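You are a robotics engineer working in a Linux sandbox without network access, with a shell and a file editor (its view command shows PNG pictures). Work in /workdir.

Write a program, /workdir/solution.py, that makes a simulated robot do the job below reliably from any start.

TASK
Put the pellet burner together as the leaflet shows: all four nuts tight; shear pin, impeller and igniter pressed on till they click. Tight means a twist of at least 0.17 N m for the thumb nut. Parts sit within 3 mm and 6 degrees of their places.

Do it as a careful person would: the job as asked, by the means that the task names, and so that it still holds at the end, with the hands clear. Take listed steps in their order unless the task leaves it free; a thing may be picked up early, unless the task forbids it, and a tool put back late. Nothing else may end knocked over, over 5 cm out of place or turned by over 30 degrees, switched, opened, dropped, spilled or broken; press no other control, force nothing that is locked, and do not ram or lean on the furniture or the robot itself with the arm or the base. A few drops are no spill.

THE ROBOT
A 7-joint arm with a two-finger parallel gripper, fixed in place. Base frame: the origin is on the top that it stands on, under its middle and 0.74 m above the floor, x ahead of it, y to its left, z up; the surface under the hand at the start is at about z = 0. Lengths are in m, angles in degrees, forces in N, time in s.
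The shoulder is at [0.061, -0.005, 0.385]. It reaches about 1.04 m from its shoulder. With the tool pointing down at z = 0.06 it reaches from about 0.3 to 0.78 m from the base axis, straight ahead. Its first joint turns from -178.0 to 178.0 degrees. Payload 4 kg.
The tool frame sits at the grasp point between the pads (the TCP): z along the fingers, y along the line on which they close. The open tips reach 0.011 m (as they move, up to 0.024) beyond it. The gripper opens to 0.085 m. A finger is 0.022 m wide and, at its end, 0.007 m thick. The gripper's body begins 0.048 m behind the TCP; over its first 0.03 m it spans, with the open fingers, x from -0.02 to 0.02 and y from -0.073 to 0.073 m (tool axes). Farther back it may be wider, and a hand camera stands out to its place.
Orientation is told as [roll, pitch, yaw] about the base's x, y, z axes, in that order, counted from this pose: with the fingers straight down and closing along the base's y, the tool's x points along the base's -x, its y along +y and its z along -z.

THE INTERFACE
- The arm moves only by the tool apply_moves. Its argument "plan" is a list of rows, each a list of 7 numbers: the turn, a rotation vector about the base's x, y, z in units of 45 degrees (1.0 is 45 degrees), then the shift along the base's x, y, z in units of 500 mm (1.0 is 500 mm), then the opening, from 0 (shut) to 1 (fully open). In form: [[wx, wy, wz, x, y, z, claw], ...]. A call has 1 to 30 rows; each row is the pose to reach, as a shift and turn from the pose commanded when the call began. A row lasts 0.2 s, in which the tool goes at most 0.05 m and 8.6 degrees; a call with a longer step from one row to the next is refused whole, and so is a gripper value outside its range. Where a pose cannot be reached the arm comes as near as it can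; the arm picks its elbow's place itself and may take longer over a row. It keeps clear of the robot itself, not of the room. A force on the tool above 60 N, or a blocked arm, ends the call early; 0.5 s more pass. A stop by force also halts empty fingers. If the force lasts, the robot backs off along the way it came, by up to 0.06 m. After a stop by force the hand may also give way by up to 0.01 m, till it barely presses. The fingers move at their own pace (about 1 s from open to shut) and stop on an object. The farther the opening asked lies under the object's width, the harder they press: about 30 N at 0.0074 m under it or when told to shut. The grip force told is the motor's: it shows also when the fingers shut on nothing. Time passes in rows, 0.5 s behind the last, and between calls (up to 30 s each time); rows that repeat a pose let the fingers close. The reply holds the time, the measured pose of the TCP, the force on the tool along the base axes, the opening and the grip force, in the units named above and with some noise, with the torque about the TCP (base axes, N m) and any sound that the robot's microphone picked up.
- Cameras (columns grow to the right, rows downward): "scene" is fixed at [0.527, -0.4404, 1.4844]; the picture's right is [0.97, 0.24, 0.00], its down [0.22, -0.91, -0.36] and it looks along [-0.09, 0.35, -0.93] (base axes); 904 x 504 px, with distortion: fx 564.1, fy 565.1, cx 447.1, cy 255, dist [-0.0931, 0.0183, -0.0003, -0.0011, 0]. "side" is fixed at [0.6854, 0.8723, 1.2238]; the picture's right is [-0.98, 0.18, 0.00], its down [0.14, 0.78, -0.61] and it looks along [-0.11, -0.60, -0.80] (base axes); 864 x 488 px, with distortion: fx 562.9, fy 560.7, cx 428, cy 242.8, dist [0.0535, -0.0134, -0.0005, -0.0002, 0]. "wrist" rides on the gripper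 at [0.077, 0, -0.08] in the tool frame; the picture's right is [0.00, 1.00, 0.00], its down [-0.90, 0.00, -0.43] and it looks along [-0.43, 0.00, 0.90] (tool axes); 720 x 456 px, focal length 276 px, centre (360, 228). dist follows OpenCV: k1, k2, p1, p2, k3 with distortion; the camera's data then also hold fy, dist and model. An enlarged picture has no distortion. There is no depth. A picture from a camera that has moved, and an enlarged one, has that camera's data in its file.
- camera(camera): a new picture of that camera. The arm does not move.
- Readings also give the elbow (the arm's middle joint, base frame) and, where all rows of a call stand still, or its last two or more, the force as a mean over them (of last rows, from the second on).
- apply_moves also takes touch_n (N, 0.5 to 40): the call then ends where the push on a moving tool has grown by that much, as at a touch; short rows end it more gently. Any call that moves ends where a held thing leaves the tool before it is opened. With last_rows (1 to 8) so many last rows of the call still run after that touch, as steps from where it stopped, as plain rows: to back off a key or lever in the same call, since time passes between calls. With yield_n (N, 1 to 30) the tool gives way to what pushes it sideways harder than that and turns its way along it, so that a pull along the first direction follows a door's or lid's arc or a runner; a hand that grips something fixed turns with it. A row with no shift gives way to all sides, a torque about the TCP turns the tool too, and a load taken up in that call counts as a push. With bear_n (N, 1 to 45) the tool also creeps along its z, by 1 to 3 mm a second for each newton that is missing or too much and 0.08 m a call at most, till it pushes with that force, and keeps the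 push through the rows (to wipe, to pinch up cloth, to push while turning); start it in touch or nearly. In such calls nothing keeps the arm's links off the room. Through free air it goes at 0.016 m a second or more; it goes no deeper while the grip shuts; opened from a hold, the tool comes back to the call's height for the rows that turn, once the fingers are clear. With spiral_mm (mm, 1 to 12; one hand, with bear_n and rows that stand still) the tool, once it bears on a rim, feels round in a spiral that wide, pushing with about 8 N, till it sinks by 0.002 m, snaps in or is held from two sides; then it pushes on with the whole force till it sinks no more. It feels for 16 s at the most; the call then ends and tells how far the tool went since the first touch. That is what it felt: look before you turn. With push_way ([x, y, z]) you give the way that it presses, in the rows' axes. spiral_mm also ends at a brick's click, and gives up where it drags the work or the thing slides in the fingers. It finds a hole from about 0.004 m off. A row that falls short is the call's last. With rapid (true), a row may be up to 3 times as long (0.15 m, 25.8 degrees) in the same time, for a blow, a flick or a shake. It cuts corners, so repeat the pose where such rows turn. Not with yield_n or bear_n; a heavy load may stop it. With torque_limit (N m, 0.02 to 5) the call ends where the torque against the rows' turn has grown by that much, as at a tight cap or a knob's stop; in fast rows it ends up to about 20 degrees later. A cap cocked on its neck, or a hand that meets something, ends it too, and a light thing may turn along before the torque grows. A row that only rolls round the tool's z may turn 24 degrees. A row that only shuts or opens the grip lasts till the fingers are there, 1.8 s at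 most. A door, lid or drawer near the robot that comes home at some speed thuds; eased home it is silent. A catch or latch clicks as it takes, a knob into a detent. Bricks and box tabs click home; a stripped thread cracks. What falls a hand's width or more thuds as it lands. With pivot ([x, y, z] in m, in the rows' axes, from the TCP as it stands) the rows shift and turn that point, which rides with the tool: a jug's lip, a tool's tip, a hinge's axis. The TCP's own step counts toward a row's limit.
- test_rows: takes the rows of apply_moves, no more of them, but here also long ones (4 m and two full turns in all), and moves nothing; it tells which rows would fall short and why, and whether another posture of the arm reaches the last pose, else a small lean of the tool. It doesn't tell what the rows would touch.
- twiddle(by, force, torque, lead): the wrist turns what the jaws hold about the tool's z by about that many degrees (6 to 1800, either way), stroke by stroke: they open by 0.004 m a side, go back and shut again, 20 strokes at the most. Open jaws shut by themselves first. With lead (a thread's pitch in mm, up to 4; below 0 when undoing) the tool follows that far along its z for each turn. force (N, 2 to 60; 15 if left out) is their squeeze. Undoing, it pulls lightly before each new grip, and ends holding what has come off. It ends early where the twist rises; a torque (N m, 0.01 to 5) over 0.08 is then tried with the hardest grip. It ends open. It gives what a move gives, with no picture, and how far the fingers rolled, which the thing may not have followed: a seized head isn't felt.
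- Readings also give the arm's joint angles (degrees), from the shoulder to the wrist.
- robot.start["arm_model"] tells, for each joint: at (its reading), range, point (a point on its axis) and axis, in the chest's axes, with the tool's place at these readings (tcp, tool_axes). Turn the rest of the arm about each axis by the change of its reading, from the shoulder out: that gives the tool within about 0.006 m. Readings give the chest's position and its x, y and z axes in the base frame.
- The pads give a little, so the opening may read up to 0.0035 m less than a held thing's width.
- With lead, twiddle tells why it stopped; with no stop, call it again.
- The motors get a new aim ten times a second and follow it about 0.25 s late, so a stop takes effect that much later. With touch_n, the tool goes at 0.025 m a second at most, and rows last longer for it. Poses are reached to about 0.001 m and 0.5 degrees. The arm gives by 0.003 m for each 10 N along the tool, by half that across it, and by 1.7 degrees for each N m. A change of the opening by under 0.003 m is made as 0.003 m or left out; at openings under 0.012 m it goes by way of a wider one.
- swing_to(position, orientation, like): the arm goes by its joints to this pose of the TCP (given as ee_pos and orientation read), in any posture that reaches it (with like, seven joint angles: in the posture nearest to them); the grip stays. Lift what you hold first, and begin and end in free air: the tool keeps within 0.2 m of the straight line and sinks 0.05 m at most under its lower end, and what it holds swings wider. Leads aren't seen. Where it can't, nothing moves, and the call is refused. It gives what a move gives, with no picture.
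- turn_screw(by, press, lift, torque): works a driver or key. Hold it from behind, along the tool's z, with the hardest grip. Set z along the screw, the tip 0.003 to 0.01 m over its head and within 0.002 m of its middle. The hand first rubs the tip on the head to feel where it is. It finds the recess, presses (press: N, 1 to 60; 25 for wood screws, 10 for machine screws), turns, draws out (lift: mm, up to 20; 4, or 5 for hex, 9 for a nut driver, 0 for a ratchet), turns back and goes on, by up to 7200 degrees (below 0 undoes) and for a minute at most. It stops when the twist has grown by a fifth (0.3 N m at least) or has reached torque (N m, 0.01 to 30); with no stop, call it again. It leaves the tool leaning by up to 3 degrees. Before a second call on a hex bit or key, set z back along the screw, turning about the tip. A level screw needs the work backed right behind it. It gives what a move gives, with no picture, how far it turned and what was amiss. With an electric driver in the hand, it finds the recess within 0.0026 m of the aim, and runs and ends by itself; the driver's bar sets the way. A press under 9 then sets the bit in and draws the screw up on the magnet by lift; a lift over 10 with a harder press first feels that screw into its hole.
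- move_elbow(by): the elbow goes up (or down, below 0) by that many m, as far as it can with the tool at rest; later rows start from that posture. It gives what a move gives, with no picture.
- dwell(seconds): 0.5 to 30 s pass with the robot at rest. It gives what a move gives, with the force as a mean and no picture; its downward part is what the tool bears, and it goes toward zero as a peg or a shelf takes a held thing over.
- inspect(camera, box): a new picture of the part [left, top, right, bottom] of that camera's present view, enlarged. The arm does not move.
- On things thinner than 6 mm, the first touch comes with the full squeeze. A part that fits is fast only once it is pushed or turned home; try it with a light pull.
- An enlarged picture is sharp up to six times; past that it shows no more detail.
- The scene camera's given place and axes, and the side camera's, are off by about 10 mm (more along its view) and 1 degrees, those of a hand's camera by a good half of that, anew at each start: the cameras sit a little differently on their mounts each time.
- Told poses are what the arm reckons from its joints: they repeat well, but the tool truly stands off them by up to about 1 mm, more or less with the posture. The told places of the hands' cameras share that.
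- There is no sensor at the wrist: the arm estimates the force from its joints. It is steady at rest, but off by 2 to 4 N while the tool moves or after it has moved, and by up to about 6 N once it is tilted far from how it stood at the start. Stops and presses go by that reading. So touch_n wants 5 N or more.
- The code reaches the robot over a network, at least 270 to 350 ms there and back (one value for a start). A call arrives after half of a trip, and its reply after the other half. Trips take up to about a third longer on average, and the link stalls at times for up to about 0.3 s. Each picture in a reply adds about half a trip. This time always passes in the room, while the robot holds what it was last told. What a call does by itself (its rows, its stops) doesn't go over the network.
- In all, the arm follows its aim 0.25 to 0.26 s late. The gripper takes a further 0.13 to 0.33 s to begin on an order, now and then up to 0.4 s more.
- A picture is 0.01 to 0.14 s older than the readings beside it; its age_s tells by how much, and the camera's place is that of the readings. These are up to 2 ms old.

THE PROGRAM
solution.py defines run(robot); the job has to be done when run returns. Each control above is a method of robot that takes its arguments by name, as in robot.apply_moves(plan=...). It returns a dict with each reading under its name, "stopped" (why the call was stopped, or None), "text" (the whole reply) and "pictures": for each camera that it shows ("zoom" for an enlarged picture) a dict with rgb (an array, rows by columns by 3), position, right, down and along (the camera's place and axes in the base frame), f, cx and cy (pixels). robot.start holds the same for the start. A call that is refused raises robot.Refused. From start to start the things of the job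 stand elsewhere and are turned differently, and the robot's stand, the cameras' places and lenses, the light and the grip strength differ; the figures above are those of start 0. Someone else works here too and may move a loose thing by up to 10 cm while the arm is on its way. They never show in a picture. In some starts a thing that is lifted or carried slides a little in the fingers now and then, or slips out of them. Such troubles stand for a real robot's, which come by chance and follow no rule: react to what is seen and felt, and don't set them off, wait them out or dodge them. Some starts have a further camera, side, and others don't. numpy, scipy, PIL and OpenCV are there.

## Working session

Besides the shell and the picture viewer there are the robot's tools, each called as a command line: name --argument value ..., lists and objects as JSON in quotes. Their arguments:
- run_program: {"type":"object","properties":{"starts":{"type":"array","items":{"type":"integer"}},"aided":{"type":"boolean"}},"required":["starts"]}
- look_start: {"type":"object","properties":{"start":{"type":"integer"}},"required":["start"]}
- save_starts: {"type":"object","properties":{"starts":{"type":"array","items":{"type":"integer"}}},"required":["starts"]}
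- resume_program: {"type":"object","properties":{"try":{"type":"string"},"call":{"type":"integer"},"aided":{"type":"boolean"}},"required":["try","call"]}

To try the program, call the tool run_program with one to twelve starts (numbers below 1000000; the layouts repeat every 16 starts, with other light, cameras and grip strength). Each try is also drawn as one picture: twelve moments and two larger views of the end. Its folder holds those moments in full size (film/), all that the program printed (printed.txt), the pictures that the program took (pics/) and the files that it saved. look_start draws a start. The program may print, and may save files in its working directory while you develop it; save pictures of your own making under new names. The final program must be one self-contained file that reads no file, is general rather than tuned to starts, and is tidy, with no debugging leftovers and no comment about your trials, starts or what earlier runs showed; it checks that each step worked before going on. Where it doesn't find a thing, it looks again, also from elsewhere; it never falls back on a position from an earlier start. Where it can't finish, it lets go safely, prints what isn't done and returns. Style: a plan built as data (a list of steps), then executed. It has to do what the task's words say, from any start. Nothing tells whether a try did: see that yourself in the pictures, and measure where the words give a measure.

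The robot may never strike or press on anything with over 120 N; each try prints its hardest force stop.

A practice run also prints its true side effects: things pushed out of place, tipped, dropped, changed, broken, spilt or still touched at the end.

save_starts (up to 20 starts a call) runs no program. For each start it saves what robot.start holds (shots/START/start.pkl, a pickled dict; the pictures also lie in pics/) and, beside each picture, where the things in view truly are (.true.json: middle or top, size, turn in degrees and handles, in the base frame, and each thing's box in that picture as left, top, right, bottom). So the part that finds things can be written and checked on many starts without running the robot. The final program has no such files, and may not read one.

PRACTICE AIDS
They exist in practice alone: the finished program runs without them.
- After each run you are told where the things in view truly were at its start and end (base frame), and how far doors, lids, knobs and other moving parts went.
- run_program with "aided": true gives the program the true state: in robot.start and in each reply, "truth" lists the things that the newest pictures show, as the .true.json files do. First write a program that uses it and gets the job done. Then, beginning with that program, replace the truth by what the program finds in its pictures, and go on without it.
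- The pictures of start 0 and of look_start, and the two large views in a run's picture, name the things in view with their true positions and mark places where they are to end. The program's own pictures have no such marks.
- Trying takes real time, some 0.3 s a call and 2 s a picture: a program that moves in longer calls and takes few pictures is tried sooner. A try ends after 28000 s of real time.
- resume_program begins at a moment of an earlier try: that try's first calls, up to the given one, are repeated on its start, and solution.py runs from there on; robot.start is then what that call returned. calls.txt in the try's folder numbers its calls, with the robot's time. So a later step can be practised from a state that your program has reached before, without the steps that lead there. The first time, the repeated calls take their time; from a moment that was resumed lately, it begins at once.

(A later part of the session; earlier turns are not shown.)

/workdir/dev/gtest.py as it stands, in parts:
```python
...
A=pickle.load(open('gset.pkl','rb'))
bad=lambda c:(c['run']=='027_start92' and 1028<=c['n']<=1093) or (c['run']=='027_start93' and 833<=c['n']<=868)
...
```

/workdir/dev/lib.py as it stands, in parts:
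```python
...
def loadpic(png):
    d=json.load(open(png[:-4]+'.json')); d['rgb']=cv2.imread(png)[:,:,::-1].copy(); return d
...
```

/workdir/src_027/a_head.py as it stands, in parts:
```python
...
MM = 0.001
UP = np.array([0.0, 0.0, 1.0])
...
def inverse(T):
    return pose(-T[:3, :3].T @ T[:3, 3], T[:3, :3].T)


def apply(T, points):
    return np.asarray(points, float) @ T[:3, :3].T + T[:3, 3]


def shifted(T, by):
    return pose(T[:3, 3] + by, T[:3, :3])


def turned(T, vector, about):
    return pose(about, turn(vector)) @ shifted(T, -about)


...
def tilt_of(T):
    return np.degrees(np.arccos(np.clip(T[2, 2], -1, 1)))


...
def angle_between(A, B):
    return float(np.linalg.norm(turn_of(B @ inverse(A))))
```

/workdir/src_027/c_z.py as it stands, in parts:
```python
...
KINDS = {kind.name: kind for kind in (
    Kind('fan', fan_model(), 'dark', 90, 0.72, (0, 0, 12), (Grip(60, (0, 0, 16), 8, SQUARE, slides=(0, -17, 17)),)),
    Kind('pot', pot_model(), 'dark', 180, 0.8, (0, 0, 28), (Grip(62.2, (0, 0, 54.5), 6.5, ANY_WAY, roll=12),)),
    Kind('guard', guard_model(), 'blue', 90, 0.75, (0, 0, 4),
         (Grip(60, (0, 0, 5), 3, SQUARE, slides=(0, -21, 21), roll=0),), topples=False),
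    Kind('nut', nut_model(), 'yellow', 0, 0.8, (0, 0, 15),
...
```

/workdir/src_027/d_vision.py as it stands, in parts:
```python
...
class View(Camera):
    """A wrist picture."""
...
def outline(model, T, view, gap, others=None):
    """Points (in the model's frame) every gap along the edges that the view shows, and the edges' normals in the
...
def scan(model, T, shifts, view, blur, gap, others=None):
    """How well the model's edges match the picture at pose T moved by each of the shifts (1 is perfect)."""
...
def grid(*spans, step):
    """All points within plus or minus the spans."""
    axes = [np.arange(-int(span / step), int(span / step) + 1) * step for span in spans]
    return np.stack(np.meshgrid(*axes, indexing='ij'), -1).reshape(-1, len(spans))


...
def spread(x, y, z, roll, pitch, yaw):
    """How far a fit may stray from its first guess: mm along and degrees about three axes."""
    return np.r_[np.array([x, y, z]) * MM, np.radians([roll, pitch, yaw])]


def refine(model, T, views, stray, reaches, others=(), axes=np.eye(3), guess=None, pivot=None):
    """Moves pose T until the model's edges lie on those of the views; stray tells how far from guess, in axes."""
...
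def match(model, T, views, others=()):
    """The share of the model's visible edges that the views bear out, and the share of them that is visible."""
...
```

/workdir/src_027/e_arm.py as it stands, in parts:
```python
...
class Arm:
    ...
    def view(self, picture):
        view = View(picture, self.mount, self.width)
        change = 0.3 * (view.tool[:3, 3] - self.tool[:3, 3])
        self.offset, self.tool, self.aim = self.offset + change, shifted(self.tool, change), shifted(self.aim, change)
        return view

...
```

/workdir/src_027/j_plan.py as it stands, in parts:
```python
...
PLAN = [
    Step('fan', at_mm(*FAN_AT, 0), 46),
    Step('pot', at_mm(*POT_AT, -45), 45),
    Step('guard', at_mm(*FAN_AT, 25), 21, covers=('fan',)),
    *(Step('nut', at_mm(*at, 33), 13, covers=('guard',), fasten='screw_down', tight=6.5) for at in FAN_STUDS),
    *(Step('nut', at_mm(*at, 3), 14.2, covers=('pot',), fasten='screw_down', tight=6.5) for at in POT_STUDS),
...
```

```bash
cd /workdir/dev; cat > gtest2.py <<'E'
from t79 import *
from gtest import A,bad
def gauge(K,view,guess,others):
    model,axes=K.model,view.tool[:3,:3]
    pads = apply(inverse(guess), view.tool[:3, 3] + 0.015 * axes[:, 2])
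    L=lambda T: len(outline(model,T,view,model.radius/50,())[0])
    shifts = grid(0.012, 0, 0.012, step=MM) @ axes.T
    def best(Ts):
        trials=[]
        for angle,T in Ts:
            scores = scan(model, T, shifts, view, MM, model.radius / 25, ())- 4 * np.linalg.norm(shifts, axis=1)
            trials.append((scores.max() - abs(angle) / 400, shifted(T, shifts[scores.argmax()])))
        return max(trials, key=lambda trial: trial[0])[1]
    moved=best([(0,guess)]); slid=guess
    for axis, angles in ((1, (5, 10, 16)), (0, (3, 6, 12, 18)), (2, (3, 6))):
        slid=best([(angle,turned(slid, angle * axes[:, axis], apply(slid, pads))) for angle in (0, *angles, *np.negative(angles))])
    down=np.arange(-14,15)[:,None]*MM*axes[:,2]*[1,1,1]; 
    sank=shifted(guess,(np.arange(-14,15)[:,None]*MM*UP)[scan(model,guess,np.arange(-14,15)[:,None]*MM*UP,view,MM,model.radius/25,()).argmax()])
    fits = [refine(model, T, [view], stray, (2.5, 1.8, 1.2, 0.8, 0.6, 0.6), others, axes, pivot=pads)
            for T, stray in ((guess, spread(1, 0.5, 0.4, 0.7, 1.2, 1)), (slid, spread(4, 1, 4, 2, 6, 2)),(moved,spread(3,1,3,1,1.5,1)),(sank,spread(1,.5,2,.7,1.2,1)))]
    return fits,[match(model, T, [view], others)[0] / K.usual for T in fits],[L(T) for T in fits]
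def one(i):
    c=A[i]; K=KINDS[PLAN[c['j']].part]; v=View(loadpic(c['pic']),c['mount'],c['w']); others=[(KINDS[p.part].model,s) for p,s in zip(PLAN[:c['j']],c['seats'])]
    rng=np.random.default_rng(i); axes=v.tool[:3,:3]; pad=v.tool[:3,3]+.015*axes[:,2]; out=[]
    for trial in range(16 if K.name in('pin','igniter') else 4):
        slid=trial%4
        r=rng.normal(0,.7,3); d=rng.normal(0,.3,3)
        if slid==1: d+=axes.T@UP*rng.uniform(1.5,8)*[1,0,1]; r[1]+=rng.normal(0,1)
        if slid==2: d+=rng.uniform(-3,3,3)*[1,0,1]
        if slid==3: r[1]+=rng.uniform(-18,18); d+=rng.uniform(-2,2,3)*[1,0,1]
        g=shifted(turned(c['T'],axes@r,pad),axes@d*MM)
        fits,sc,L=gauge(K,v,g,others)
        out.append((K.name,i,slid,np.array(sc),np.array(L),[(np.linalg.norm((T-c['T'])[:2,3])*1e3,tilt_of(inverse(c['T'])@T)) for T in fits],np.array([angle_between(T,g) for T in fits])))
    return out
if __name__=='__main__':
    from multiprocessing import Pool
    I=[i for i,c in enumerate(A) if not bad(c) and (PLAN[c['j']].part not in('nut','bearing') or i%3==0)]
    R=sum(Pool(2).map(one,I,chunksize=4),[]); pickle.dump(R,open('gtest2.pkl','wb'))
E
cat > gev2.py <<'E'
import pickle,numpy as np
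R=pickle.load(open('gtest2.pkl','rb'))
def rule(pen,cap,per):
    return lambda s,L,a:np.argmax(s*np.minimum(1,L/max(L[0],1))**cap-np.array(pen)-a*per)
rules={'old':rule([0,.08,9,9],0,0),'cap':rule([0,.08,9,9],1,0),'cap+ang':rule([0,.08,9,9],1,1/150),'3 moved':rule([0,.12,.08,9],0,0),'3 moved cap':rule([0,.12,.08,9],1,0),'3 moved cap ang':rule([0,.08,.08,9],1,1/150),
 '3 moved ang':rule([0,.08,.08,9],0,1/100),'3 sank cap ang':rule([0,.08,9,.05],1,1/150),'4 cap ang':rule([0,.08,.08,.05],1,1/150),'4 cap.5 ang':rule([0,.08,.08,.05],.5,1/150)}
names=sorted({r[0] for r in R}); print(' '*24,*[f'{n[:7]:>7}' for n in names])
for slid in range(4):
    print(' '*24,*[f'{sum(r[0]==n and r[2]==slid for r in R):7d}' for n in names])
    for k,f in rules.items():
        row=[sum((lambda e:e[0]>1.5 or e[1]>4)(r[5][f(r[3],r[4],r[6])]) for r in R if r[0]==n and r[2]==slid) for n in names]
        print(f'slid {slid} {k:17}',*[f'{x:7d}' for x in row],sum(row))
E
time python gtest2.py; python gev2.py
```

```text
                           auger bearing   cover     fan  funnel   guard igniter impelle   motor     nut     pin     pot spreade
                              10      19      22      24      22      30     104      24      21      40     152      23      36
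slid 0 old                     0       1       0       0       0       0       0       0       0       0       5       0       2 8
slid 0 cap                     0       1       0       0       0       0       0       0       0       0       0       0       2 3
slid 0 cap+ang                 0       0       0       0       0       0       0       0       0       0       0       0       0 0
slid 0 3 moved                 0       1       0       0       0       0       0       0       0       0       0       0       1 2
slid 0 3 moved cap             0       0       0       0       0       0       0       0       0       0       0       0       0 0
slid 0 3 moved cap ang         0       0       0       0       0       0       0       0       0       0       0       0       0 0
slid 0 3 moved ang             0       1       0       0       0       0       0       0       0       0       0       0       0 1
slid 0 3 sank cap ang          0       0       0       0       0       0       0       0       0       0       0       0       0 0
slid 0 4 cap ang               0       0       0       0       0       0       0       0       0       0       0       0       0 0
slid 0 4 cap.5 ang             0       1       0       0       0       0       0       0       0       0       0       0       0 1
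                              10      19      22      24      22      30     104      24      21      40     152      23      36
slid 1 old                     0      12       1       0       2       0       6       0       0       1      48       0       3 73
slid 1 cap                     0      12       1       0       2       0       6       0       0       1      49       0       2 73
slid 1 cap+ang                 0      12       1       0       2       0       6       0       0       2      47       0       2 72
slid 1 3 moved                 0      11       0       0       1       0       4       0       0       2      15       0       4 37
slid 1 3 moved cap             0      11       0       0       1       0       4       0       0       2      15       0       2 35
slid 1 3 moved cap ang         0      11       0       0       2       0       3       0       0       2      13       0       2 33
slid 1 3 moved ang             0      11       0       0       1       0       4       0       0       2      12       0       2 32
slid 1 3 sank cap ang          0       3       0       0       1       0       2       0       0       0      10       0       1 17
slid 1 4 cap ang               0       3       0       0       1       0       3       0       0       0      10       0       1 18
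slid 1 4 cap.5 ang             0       4       0       0       1       0       3       0       0       0       9       0       1 18
                              10      19      22      24      22      30     104      24      21      40     152      23      36
slid 2 old                     0      10       0       0       1       0       3       0       0       3      30       0       3 50
slid 2 cap                     0      10       0       0       1       0       3       0       0       3      28       0       1 46
slid 2 cap+ang                 0       9       0       0       1       0       3       0       0       3      26       0       0 42
slid 2 3 moved                 0       9       0       0       0       0       0       0       0       3      20       0       1 33
slid 2 3 moved cap             0       9       0       0       0       0       0       0       0       3      19       0       0 31
slid 2 3 moved cap ang         0       9       0       0       0       0       0       0       0       3      18       0       0 30
slid 2 3 moved ang             0       9       0       0       0       0       0       0       0       3      18       0       1 31
slid 2 3 sank cap ang          0       6       0       0       0       0       0       0       0       2      20       0       0 28
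slid 2 4 cap ang               0       6       0       0       0       0       0       0       0       2      20       0       0 28
slid 2 4 cap.5 ang             0       6       0       0       0       0       0       0       0       2      20       0       1 29
                              10      19      22      24      22      30     104      24      21      40     152      23      36
slid 3 old                     0      11       1       0       4       1      31       0       0       2      62       0       6 118
slid 3 cap                     0      11       1       0       4       1      31       0       0       2      61       0       6 117
slid 3 cap+ang                 1      11       1       0       4       1      31       1       0       2      63       0       6 121
slid 3 3 moved                 1      11       1       0       7       1      30       0       0       2      61       0       6 120
slid 3 3 moved cap             1      11       1       0       7       1      30       0       0       2      62       0       6 121
slid 3 3 moved cap ang         1      11       1       0       7       1      29       0       0       2      63       0       6 121
slid 3 3 moved ang             2      11       1       0       7       1      29       0       0       2      61       0       6 120
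slid 3 3 sank cap ang          1      11       1       0       4       1      29       0       0       2      61       0       6 116
slid 3 4 cap ang               1      11       1       0       7       1      29       0       0       2      62       0       6 120
slid 3 4 cap.5 ang             1      11       1       0       7       1      29       0       0       2      59       0       6 117
real	2m37.804s
user	5m10.054s
sys	0m1.790s
```

```bash
cd /workdir/dev; python - <<'E'
s=open('gev2.py').read()
i=s.index('rules='); j=s.index('names=')
s=s[:i]+"rules={'old':rule([0,.08,9,9],0,0),**{f'{p} {c} {d}':rule([0,.08,9,p],c,1/d) for p in (.05,.08) for c in (1,) for d in (150,250,400,1e4)}}\n"+s[j:]
s+='''
f=rule([0,.08,9,.05],1,1/150)
for r in R:
    if r[0] in('auger','impeller') and r[2]==3: print(r[0],r[3].round(2),r[4],r[6].round(0),np.round(r[5],1)[:,0],f(r[3],r[4],r[6]))
'''
open('gev2.py','w').write(s)
E
python gev2.py | head -52
```

```text
                           auger bearing   cover     fan  funnel   guard igniter impelle   motor     nut     pin     pot spreade
                              10      19      22      24      22      30     104      24      21      40     152      23      36
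slid 0 old                     0       1       0       0       0       0       0       0       0       0       5       0       2 8
slid 0 0.05 1 150              0       0       0       0       0       0       0       0       0       0       0       0       0 0
slid 0 0.05 1 250              0       1       0       0       0       0       0       0       0       0       0       0       1 2
slid 0 0.05 1 400              0       1       0       0       0       0       0       0       0       0       0       0       2 3
slid 0 0.05 1 10000.0          0       1       0       0       0       0       0       0       0       0       0       0       2 3
slid 0 0.08 1 150              0       0       0       0       0       0       0       0       0       0       0       0       0 0
slid 0 0.08 1 250              0       1       0       0       0       0       0       0       0       0       0       0       1 2
slid 0 0.08 1 400              0       1       0       0       0       0       0       0       0       0       0       0       2 3
slid 0 0.08 1 10000.0          0       1       0       0       0       0       0       0       0       0       0       0       2 3
                              10      19      22      24      22      30     104      24      21      40     152      23      36
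slid 1 old                     0      12       1       0       2       0       6       0       0       1      48       0       3 73
slid 1 0.05 1 150              0       3       0       0       1       0       2       0       0       0      10       0       1 17
slid 1 0.05 1 250              0       3       0       0       1       0       2       0       0       0      10       0       1 17
slid 1 0.05 1 400              0       4       0       0       1       0       2       0       0       0      10       0       1 18
slid 1 0.05 1 10000.0          0       4       0       0       1       0       2       0       0       0      13       0       2 22
slid 1 0.08 1 150              0       4       0       0       1       0       2       0       0       2      11       0       2 22
slid 1 0.08 1 250              0       4       0       0       1       0       2       0       0       2      13       0       2 24
slid 1 0.08 1 400              0       4       0       0       1       0       2       0       0       2      15       0       2 26
slid 1 0.08 1 10000.0          0       4       0       0       1       0       2       0       0       1      17       0       2 27
                              10      19      22      24      22      30     104      24      21      40     152      23      36
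slid 2 old                     0      10       0       0       1       0       3       0       0       3      30       0       3 50
slid 2 0.05 1 150              0       6       0       0       0       0       0       0       0       2      20       0       0 28
slid 2 0.05 1 250              0       6       0       0       0       0       0       0       0       2      20       0       0 28
slid 2 0.05 1 400              0       6       0       0       0       0       0       0       0       2      21       0       0 29
slid 2 0.05 1 10000.0          0       6       0       0       0       0       0       0       0       2      21       0       0 29
slid 2 0.08 1 150              0       7       0       0       0       0       0       0       0       3      19       0       0 29
slid 2 0.08 1 250              0       7       0       0       0       0       0       0       0       3      20       0       0 30
slid 2 0.08 1 400              0       7       0       0       0       0       1       0       0       3      21       0       0 32
slid 2 0.08 1 10000.0          0       7       0       0       0       0       1       0       0       3      22       0       1 34
                              10      19      22      24      22      30     104      24      21      40     152      23      36
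slid 3 old                     0      11       1       0       4       1      31       0       0       2      62       0       6 118
slid 3 0.05 1 150              1      11       1       0       4       1      29       0       0       2      61       0       6 116
slid 3 0.05 1 250              1      11       1       0       4       1      29       0       0       2      62       0       6 117
slid 3 0.05 1 400              1      11       1       0       4       1      29       0       0       2      62       0       6 117
slid 3 0.05 1 10000.0          0      11       1       0       4       1      29       0       0       2      61       0       6 115
slid 3 0.08 1 150              1      11       1       0       4       1      29       0       0       2      62       0       6 117
slid 3 0.08 1 250              1      11       1       0       4       1      29       0       0       2      63       0       6 118
slid 3 0.08 1 400              1      11       1       0       4       1      29       0       0       2      63       0       6 118
slid 3 0.08 1 10000.0          0      11       1       0       4       1      29       0       0       2      61       0       6 115
auger [0.45 0.92 0.79 0.5 ] [318 329 318 324] [ 1. 14.  4.  1.] [3.6 0.1 1.2 6.1] 1
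impeller [0.68 1.19 0.76 0.73] [395 394 396 395] [ 2. 15.  3.  3.] [1.9 0.2 1.5 2.4] 1
impeller [0.54 1.05 0.6  0.59] [404 400 407 409] [ 2. 15.  3.  2.] [2.8 0.1 3.4 3.7] 1
impeller [0.69 1.17 1.12 0.76] [511 462 462 503] [ 4. 12. 11.  5.] [3.9 0.2 0.2 2.2] 1
impeller [0.71 0.99 0.87 0.74] [390 414 418 389] [3. 9. 6. 4.] [1.9 0.2 0.5 1.1] 1
impeller [0.54 0.98 0.58 0.58] [429 413 430 427] [ 2. 19.  2.  3.] [2.7 0.  1.2 2.4] 1
impeller [0.95 0.98 0.98 0.98] [281 283 283 282] [1. 1. 1. 1.] [0.1 0.1 0.1 0. ] 0
auger [0.83 0.97 0.84 0.83] [327 322 325 327] [4. 7. 4. 4.] [1.1 0.  1.1 1.1] 1
impeller [1.03 1.06 1.06 1.04] [510 515 514 515] [5. 5. 5. 5.] [0.3 0.6 0.5 0.2] 0
impeller [1.09 1.12 1.11 1.1 ] [397 423 398 399] [3. 3. 3. 3.] [0.3 0.  0.1 0.2] 0
impeller [0.64 1.09 0.99 0.63] [414 415 424 416] [ 3. 13. 11.  3.] [2.4 0.1 0.5 2.7] 1
```

```bash
cd /workdir; md5sum solution.py /tmp/solution_027.py; diff -r src src_027 && echo same; cat dev/build.sh; cat dev/ed.sh; wc -l src/*.py; grep -n "arccos" src/*.py
```

```text
ddc1d4466cdbf68263309433e547f205  solution.py
ddc1d4466cdbf68263309433e547f205  /tmp/solution_027.py
same
#!/bin/bash
# usage: build.sh [extra dev file ...]   concatenates src/[a-y]_*.py (+ extras) into solution.py
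cd /workdir
python - "$@" <<'PY'
import glob,sys
files=sorted(glob.glob('src/[a-y]_*.py'))+sys.argv[1:]
open('solution.py','w').write('\n\n\n'.join(open(f).read().strip('\n') for f in files)+'\n')
PY
python -m py_compile solution.py && wc -l solution.py
#!/bin/bash
# runs an edit script from stdin
cd /workdir/dev; (echo "from sub import *"; cat) | python -
    90 src/a_head.py
   122 src/b_shapes.py
   189 src/c_parts.py
   104 src/c_z.py
   302 src/d_vision.py
    74 src/d_w_search.py
   208 src/e_arm.py
   377 src/f_bench.py
   136 src/g_hand.py
   350 src/h_scout.py
   437 src/i_fitter.py
   107 src/j_plan.py
  2496 total
src/a_head.py:71:    return np.degrees(np.arccos(np.clip(T[2, 2], -1, 1)))
src/c_z.py:60:            tilt, side = np.degrees([np.arccos(np.clip(-normal[2], -1, 1)), np.arctan2(normal[1], normal[0])])
src/e_arm.py:48:        lean = np.arccos(unit(wrist - self.shoulder)[2]) - np.arccos((a * a + d * d - b * b) / (2 * a * d))
src/e_arm.py:49:        elbow = np.pi - np.arccos((a * a + b * b - d * d) / (2 * a * b))
src/e_arm.py:52:        joints[4:] = -np.degrees([np.arctan2(-M[1, 2], -M[0, 2]), -np.arccos(np.clip(M[2, 2], -1, 1)),
src/h_scout.py:229:                angle = np.degrees(np.arccos(min(up[2], 1)))
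```

```bash
cd /workdir; cat src/h_scout.py
```

```text
# ---------------------------------------------------------------- looking

SURE, LIKELY, POSSIBLE = 0.8, 0.62, 0.3      # scores of a match
SCENERY = ('rest', 'mug')                    # things that only have to be kept clear of


def overlap(one, other):
    """Whether two things would take up the same room."""
    if np.linalg.norm(one.middle - other.middle) > one.kind.model.radius + other.kind.model.radius:
        return False
    if {one.kind.name, other.kind.name} in ({'auger', 'rest'}, {'stand', 'pin'}, {'stand', 'igniter'}):
        return False
    if other.seated is not None or other.corners[:, 2].min() > 0.01:
        return (clearance(0.4 * one.middle + 0.6 * one.corners, [other.body]) < 0).mean() > 0.25
    outlines = [cv2.convexHull(np.float32(thing.corners[:, :2] / MM)) for thing in (one, other)]
    return cv2.intersectConvexConvex(*outlines)[0] > 0.3 * min(map(cv2.contourArea, outlines))


def ways_to_lie(kind):
    """The poses in which a thing is looked for, the usual one first."""
    if not kind.rolls:
        return kind.rests
    slopes = [pose(rotation=turn([0, pitch, 0])) for pitch in (0, 14, -14, 28, -28, 42, -42)]
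    return [shifted(T, (3 * MM - apply(T, kind.model.wire)[:, 2].min()) * UP) for T in slopes]


def variants(kind, T):
    """The turns that a thing may have which was found at pose T: one on its side is easily mistaken end for end."""
    centre = apply(T, np.array(kind.balance or (0, 0, 0)) * MM)
    if kind.rolls:
        return [turned(T @ pose(rotation=turn([roll, 0, 0])), yaw * UP, centre)
                for roll in range(0, 360, 45) for yaw in range(-9, 10, 3)]
    yaws = range(0, 360, 6) if 20 < tilt_of(T) < 160 else (0, -4, 4, -8, 8) if kind.period else (0,)
    return [turned(T, yaw * UP, centre) for yaw in yaws]


def screwed(kind, T):
    """All poses of the auger on the line of pose T, either way round, but for a shift along it."""
    centre = pose(np.array(kind.balance) * MM)
    return [T @ centre @ pose(rotation=turn([roll, 0, 0])) @ pose(yaw=flip) @ inverse(centre)
            for flip in (0, 180) for roll in range(0, 360, 10)]


def sidestepped(kind, T, eye):
    """Poses of the auger on the table that are easily taken for pose T: beside it and rolled."""
    T = pose(apply(T, kind.model.middle), yaw=yaw_of(T)) @ pose(rotation=turn([roll_of(T), 0, 0])) @ pose(-kind.model.middle)
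    return [shifted(grounded(kind, T @ pose(rotation=turn([roll, 0, 0])), eye, 0.0), aside * MM * heading(yaw_of(T) + 90))
            for aside in range(-10, 11, 2) for roll in range(-90, 91, 15)]


def grounded(kind, T, eye, ground):
    """Pose T, moved along the line of sight until the thing lies on ground of that height."""
    sight = apply(T, kind.model.middle) - eye
    return shifted(T, sight * (ground - apply(T, kind.model.wire)[:, 2].min()) / sight[2])


def fit_in_both(kind, T, view, other, others):
    """The (score, pose) in two views of a thing that fits the first at pose T, but may be nearer or farther."""
    model = kind.model
    shifts = np.arange(-25, 26)[:, None] * MM * unit(apply(T, model.middle) - view.eye)
    T = shifted(T, shifts[scan(model, T, shifts, other, 1.5 * MM, model.radius / 20, others).argmax()])
    T = refine(model, T, [view, other], spread(4, 4, 4, 8, 8, 8), (3, 2, 1.5, 1, 1), others)
    return min(match(model, T, [one], others)[0] for one in (view, other)) / kind.usual, T


def by_label(fan, T, view, others):
    """The fan's faces differ only by the blue label on the upper one.  Of the poses that look like T, this is the one
    nearest to its present pose that has the label on the side where the view shows it."""
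    def facing(T):
        return unit(view.eye - apply(T, fan.kind.model.middle)) @ T[:3, 2]

    def blueness(points):
        uv = view.project(points)
        return np.median(sample(view.log, uv[:, :1], uv[:, 1:])[:, 0] @ [-1, 0, 1])

    poses = [T @ flip @ alike for flip in (np.eye(4), pose(25 * MM * UP, turn([180, 0, 0]))) for alike in fan.kind.alike]
    front = max(poses, key=facing)
    hub, frame = (apply(front, np.c_[circle(r), np.full(24, 25)] * MM) for r in (5, 28.5))
    if facing(front) > 0.25 and view.sees(hub, others).all():
        poses = [T for T in poses if (facing(T) > 0) == (blueness(hub) > blueness(frame) + 0.25)]
    return min(poses, key=lambda T: angle_between(T, fan.pose))


class Scout:
    """Finds the chassis and the things round it, and keeps their poses true."""

    def __init__(self, hand):
        self.hand, self.kinematics = hand, hand.kinematics
        self.bench, self.last_view, self.leads, self.stations = None, None, [], []
        self.in_stand, self.handled = set(IN_STAND), set()

    def station(self, bearing, radius, lean, height=0.48):
        return hand_pose(self.kinematics.shoulder * [1, 1, 0] + radius * heading(bearing) + height * UP, bearing, lean)

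    def set_up(self):
        """Finds the chassis, and from several pictures of it how the camera sits on its mount."""
        hand, first = self.hand, self.kinematics.bearing(self.hand.tool[:3, 3])
        inward = -35 if first > 0 else 35
        for T in [self.station(first + k * inward, *spot) for spot in ((0.36, 16), (0.46, 25.5)) for k in (0, 1, 2)]:
            hand.swing(T)
            hand.go([T])
            view = hand.look()
            chassis, score = find_chassis(view)
            if score > 0.48:
                self.bench = hand.bench = Bench(self.kinematics, pose([*chassis[:2, 3], DECK * MM], yaw=yaw_of(chassis)))
                if self.calibrate([view]):
                    return
        raise Trouble('the chassis was not found')

    def calibrate(self, views):
        hand, guess = self.hand, self.bench.chassis
        bearing = self.kinematics.bearing(guess[:3, 3])
        fits = [fit_chassis(views[0], guess, 0.028)]
        for side, height in ((-100, 0.27), (0, 0.2), (100, 0.22), (50, 0.3), (-50, 0.22), (0, 0.32)):
            hand.travel(self.kinematics.within_reach(hand_pose([*guess[:2, 3], height], bearing + side)))
            view = hand.look()
            T = fit_chassis(view, guess, 0.028)
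            hit, seen = match(CHASSIS, T, [view])
            if hit > 0.5 and seen > 0.55:
                views, fits = views + [view], fits + [T]
            if len(views) == 4:
                chassis, hand.mount = calibrate(views, fits)
                self.bench = hand.bench = Bench(self.kinematics, chassis)
                return True
        return False

    def missing(self):
        counts = {kind: kind.count - sum(thing.kind is kind for thing in self.bench.things) for kind in KINDS.values()}
        return [kind for kind, count in counts.items() if count > 0 and kind.name not in self.in_stand]

    def model_of(self, kind):
        return filled_stand(self.in_stand) if kind.name == 'stand' else kind.model

    def shown_from(self, T, spots):
        camera = Camera(T @ WRIST_CAMERA, self.hand.mount, FULL_OPENING)
        near = np.linalg.norm((spots - camera.eye)[:, :2], axis=1) < 0.42
        return near & camera.inside(camera.project(spots), 25) & camera.sees(spots, self.bench.furniture())

    def next_stations(self):
        """Places to look from, not used lately, that together show the whole table and above all what was seen least."""
        spots, options = self.bench.open_spots(0.04), []
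        slants = [(25.5, 0.48), (10, 0.48)] + [(10, 0.34), (-10, 0.34), (-25, 0.25)] * bool(self.stations)
        for bearing, radius, slant in itertools.product(range(-120, 121, 10), (0.3, 0.42, 0.55), slants):
            T = self.station(bearing, radius, *slant)
            fresh = all(apart(T, used) > 0.1 for used in self.stations[-10:])
            at_ease = np.isfinite(self.kinematics.strain(T)) and self.kinematics.posture(T)[1] > -12
            if fresh and at_ease and self.hand.room(T) >= TRAVEL_ROOM:
                options.append((T, self.shown_from(T, spots)))
        chosen, worth = [], 0.4 ** sum((self.shown_from(T, spots) for T in self.stations[-10:]), np.zeros(len(spots)))
        least = worth.sum() / 60
        while options and len(chosen) < 5:
            T, shown = max(options, key=lambda option: worth[option[1]].sum())
            if worth[shown].sum() < least:
                break
            chosen.append(T)
            worth[shown] = 0
        self.stations += chosen
        return sorted(chosen, key=lambda T: self.kinematics.bearing(T[:3, 3]))

    def note_leads(self, view, centre, reach, anyhow=False):
        """Notes where in the view, within reach of centre, each missing thing may lie.  One that has been handled may
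        have fallen, and is also looked for on its side and on the chassis; with anyhow, all are."""
        bench, others = self.bench, self.bench.bodies()
        table = bench.spots(0.004)
        table = table[view.inside(view.project(table), 5)]
        table = table[~mask_at(view.covered(others + [view.fingers]), view.project(table + 0.015 * UP))]
        if len(table) < 100:
            return
        view, masks = view.without(bench.burner()), colour_masks(view, table[::len(table) // 500 + 1])
        for kind in self.missing():
            spots, fallen = [table], anyhow or kind.name in self.handled
            for perches in map(bench.perches, (0, 0.012, 0.025, 0.04, 0.055) if fallen and kind.grips else ()):
                spots.append(perches[view.sees(perches + 0.008 * UP, others)])
            spots = np.vstack(spots)
            spots = spots[np.linalg.norm((spots - centre)[:, :2], axis=1) < reach]
            for rest in ways_to_lie(kind) if fallen else ways_to_lie(kind)[:1]:
                propped = kind.rolls and tilt_of(rest) > 1
                places = spots[bench.over_chassis(spots, 0.07)] if propped else spots
                found = search(kind, self.model_of(kind), rest, view, masks, places, others)
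                self.leads += [Thing(kind, T, score - tilt_of(rest) / 2000) for score, T in found if score > POSSIBLE]

    def follow_leads(self):
        """Takes the best leads for true; a doubtful one only after a closer look, an unusual one after two."""
        leads, self.leads, refuted = sorted(self.leads, key=lambda lead: -lead.score), [], []
        for lead in leads:
            doubts = [other for other in refuted if other.kind is lead.kind]
            if lead.kind not in self.missing() or any(overlap(lead, other) for other in self.bench.things + doubts):
                continue
            if lead.stands and lead.score >= (LIKELY if lead.kind.name in SCENERY else SURE):
                self.admit(lead)
            elif len(doubts) < 4 and lead.kind.name not in SCENERY:
                rivals = [other for other in leads if other.kind is lead.kind and overlap(lead, other)]
                rivals = {(round(tilt_of(other.pose) / 20), round(other.middle[2] / 0.02)): other for other in rivals[::-1]}
                thing = self.visit([lead, *(other for other in rivals.values() if other is not lead)])
                if thing and (thing.stands or self.borne_out(thing)):
                    self.admit(thing)
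                else:
                    refuted.append(lead)

    def admit(self, thing):
        self.bench.things.append(thing)
        if thing.kind.name == 'stand':
            self.bench.things += [Thing(KINDS[name], thing.pose @ IN_STAND[name]) for name in sorted(self.in_stand)]

    def visit(self, guesses, attempt=0):
        """Has a close look at a place; gives the one of these things that is there, if any is."""
        self.hand.go_to_look(self.hand.viewpoint(guesses[0].middle, 0.26, guesses[0].corners, attempt))
        view = self.hand.look(guesses[0].corners, 0.02)
        best = max(guesses, key=lambda thing: self.refit(thing, view, 8 * MM))
        return best if best.score > LIKELY else None

    def borne_out(self, thing):
        """Looks at an oddly lying thing from elsewhere; True if one pose fits this view and the one it was found in."""
        first = thing.pose, self.last_view
        self.visit([thing], 1)
        second, others = (thing.pose, self.last_view), self.bench.bodies([thing])
        fits = [fit_in_both(thing.kind, T, view, other, others) for (T, view), (_, other) in ((first, second), (second, first))]
        thing.score, thing.pose = max(fits, key=lambda fit: fit[0])
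        return thing.score > LIKELY

    def resting_poses(self, thing, eye):
        """The poses, near its present one and on the same line of sight, in which a thing can lie at rest."""
        if thing.kind.name in self.in_stand:
            yield thing.pose
        elif not thing.kind.rolls:
            ground = self.bench.over_chassis(thing.middle[None])[0] * DECK * MM
            for rest in thing.kind.rests:
                up = max((thing.pose[:3, :3] @ (rest @ alike)[2, :3] for alike in thing.kind.alike), key=lambda up: up[2])
                angle = np.degrees(np.arccos(min(up[2], 1)))
                if angle < 30:
                    yield grounded(thing.kind, turned(thing.pose, angle * unit(np.cross(up, UP)), thing.middle), eye, ground)

    def best_fit(self, kind, guesses, shifts, stray, view, others):
        """The best (score, pose) that comes of the guesses, each moved by one of the shifts."""
        model, trials, fits = self.model_of(kind), [], []
        for T in guesses:
            scores = scan(model, T, shifts, view, 1.2 * MM, model.radius / 20, others)
            trials.append((scores.max(), shifted(T, shifts[scores.argmax()])))
        for _, T in sorted(trials, key=lambda trial: -trial[0])[:len(trials) // 8 + 1][:8]:
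            T = refine(model, T, [view], stray, (3, 2, 1.5, 1, 1), others, turn(yaw_of(T) * UP))
            hit, seen = match(model, T, [view], others)
            points = apply(T, model.wire)
            sunk, afloat = -points[:, 2].min() / MM, min(points[:, 2].min(), clearance(points[::4], others).min()) / MM
            fits.append((hit / kind.usual * min(1, seen / 0.5) - max(0, sunk - 2) / 12 - max(0, afloat - 8) / 30, T))
        return max(fits, key=lambda fit: fit[0])

    def fit_auger(self, kind, fit, stray, view, others):
        """Betters a (score, pose) of the auger, whose flight also matches when it is screwed along or rolled aside."""
        for _ in range(2):
            along = grid(0.075, 0, 0, step=0.5 * MM) @ fit[1][:3, :3].T
            fit = max(fit, self.best_fit(kind, screwed(kind, fit[1]), along, stray, view, others), key=lambda fit: fit[0])
            if not POSSIBLE < fit[0] < 0.95:
                break
            aside, shifts = sidestepped(kind, fit[1], view.eye), grid(MM, MM, 0, step=MM)
            fit = max(fit, self.best_fit(kind, aside, shifts, stray, view, others), key=lambda fit: fit[0])
        return fit

    def fit_near(self, thing, view, reach):
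        """The best (score, pose) of a lying thing within reach of its present pose."""
        kind, shifts = thing.kind, grid(reach, reach, 0, step=1.5 * MM)
        others = self.bench.furniture() if kind.name == 'stand' else self.bench.bodies([thing])
        resting, free = spread(3, 3, 0.4, 0.4, 0.4, 4), spread(3, 3, 2, 4 + 8 * kind.rolls, 4, 4)
        fits = [self.best_fit(kind, variants(kind, T), shifts, resting, view, others)
                for T in self.resting_poses(thing, view.eye)]
        score, T = max(fits, key=lambda fit: fit[0], default=(-np.inf, None))
        if score < SURE and kind.grips:
            fit = self.best_fit(kind, variants(kind, thing.pose), shifts, free, view, others)
            score, T = fit if fit[0] > score + 0.1 else (score, T)
        if kind.rolls:
            score, T = self.fit_auger(kind, (score, T), free, view, others)
        elif POSSIBLE < score < 0.95 and kind.period:
            spun = [T @ pose(yaw=yaw) for yaw in range(-kind.period // 2, kind.period // 2, 6)]
            fit = self.best_fit(kind, spun, grid(3 * MM, 3 * MM, 0, step=1.5 * MM), resting, view, others)
            score, T = fit if fit[0] > score + 0.1 else (score, T)
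        return score, T

    def refit(self, thing, view, reach):
        """Fits a lying thing anew within about reach of its pose, and tells how well it matches."""
        view = view.without(self.bench.burner([thing]))
        score, T = self.fit_near(thing, view, reach)
        for other in (1.5 * MM, 2 * reach):
            if score < SURE:
                score, T = max((score, T), self.fit_near(thing, view, other), key=lambda fit: fit[0])
        if not thing.kind.period:
            T = T @ pose(yaw=turn_of(inverse(T) @ thing.pose)[2])
        if score > LIKELY:
            thing.pose = by_label(thing, T, view, self.bench.bodies([thing])) if thing.kind.name == 'fan' else T
        thing.score, self.last_view = score, view
        return score

    def needed(self):
        return [kind for kind in self.missing() if kind.name not in SCENERY]

    def survey(self):
        """Looks over the whole table, from new places each time, until all parts are found or it has done so thrice."""
        for attempt in range(3):
            views = []
            for T in self.next_stations():
                with contextlib.suppress(Trouble):
                    self.hand.go_to_look(T)
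                    views.append(self.hand.panorama())
            if self.bench.leaflet is None and views:
                self.bench.leaflet = find_leaflet(self.bench.chassis, views)
            while views:
                self.note_leads(views[-1], views.pop().eye, 0.55, anyhow=attempt == 2)
            self.follow_leads()
            if not self.needed():
                return

    def forget(self, thing):
        """Gives a thing up for lost, with the stand and all in it if it is one of these."""
        names = self.in_stand | {'stand'}
        lost = [other for other in self.bench.things if other.kind.name in names] if thing.kind.name in names else [thing]
        self.bench.things = [other for other in self.bench.things if other not in lost]

    def look_round(self, place):
        """Finds anew what is missing or has been moved: round this place first, then everywhere."""
        place, spots = place * [1, 1, 0], self.bench.open_spots(0.02)
        spots = unseen = np.vstack([place, spots[np.linalg.norm(spots - place, axis=1) < 0.15]])
        for attempt in range(3):
            self.hand.go_to_look(self.hand.viewpoint(place, 0.36, unseen if len(unseen) > 3 else spots, attempt))
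            view = self.hand.panorama()
            unseen = unseen[~view.sees(unseen, self.bench.furniture())]
            for thing in self.bench.loose():
                near = np.linalg.norm((thing.middle - place)[:2]) < 0.22 and thing.kind.name not in self.in_stand
                shown = view.sees(thing.corners, self.bench.bodies([thing])).mean() > 0.8
                if near and shown and self.refit(thing, view, 4 * MM) < LIKELY:
                    self.forget(thing)
            self.note_leads(view, place, 0.3)
            self.leads += [Thing(KINDS[name], stand.pose @ T, POSSIBLE)
                           for stand in self.bench.named('stand') for name, T in IN_STAND.items()]
            self.follow_leads()
            if not self.needed():
                return
        self.survey()

    def find_again(self, thing):
        name = thing.kind.name
        if name in self.in_stand:
            self.in_stand.remove(name)
            if not self.visit(self.bench.named('stand')):
                self.in_stand.add(name)
        self.forget(thing)
        self.leads.append(Thing(thing.kind, thing.pose, POSSIBLE))
        self.look_round(thing.middle)

    def follow_up(self, thing):
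        """Finds out from here how a thing lies that has just been let go or pushed, and looks for it if it is gone."""
        if self.refit(thing, self.hand.look(thing.corners, 0.02), 12 * MM) < LIKELY:
            self.find_again(thing)
```

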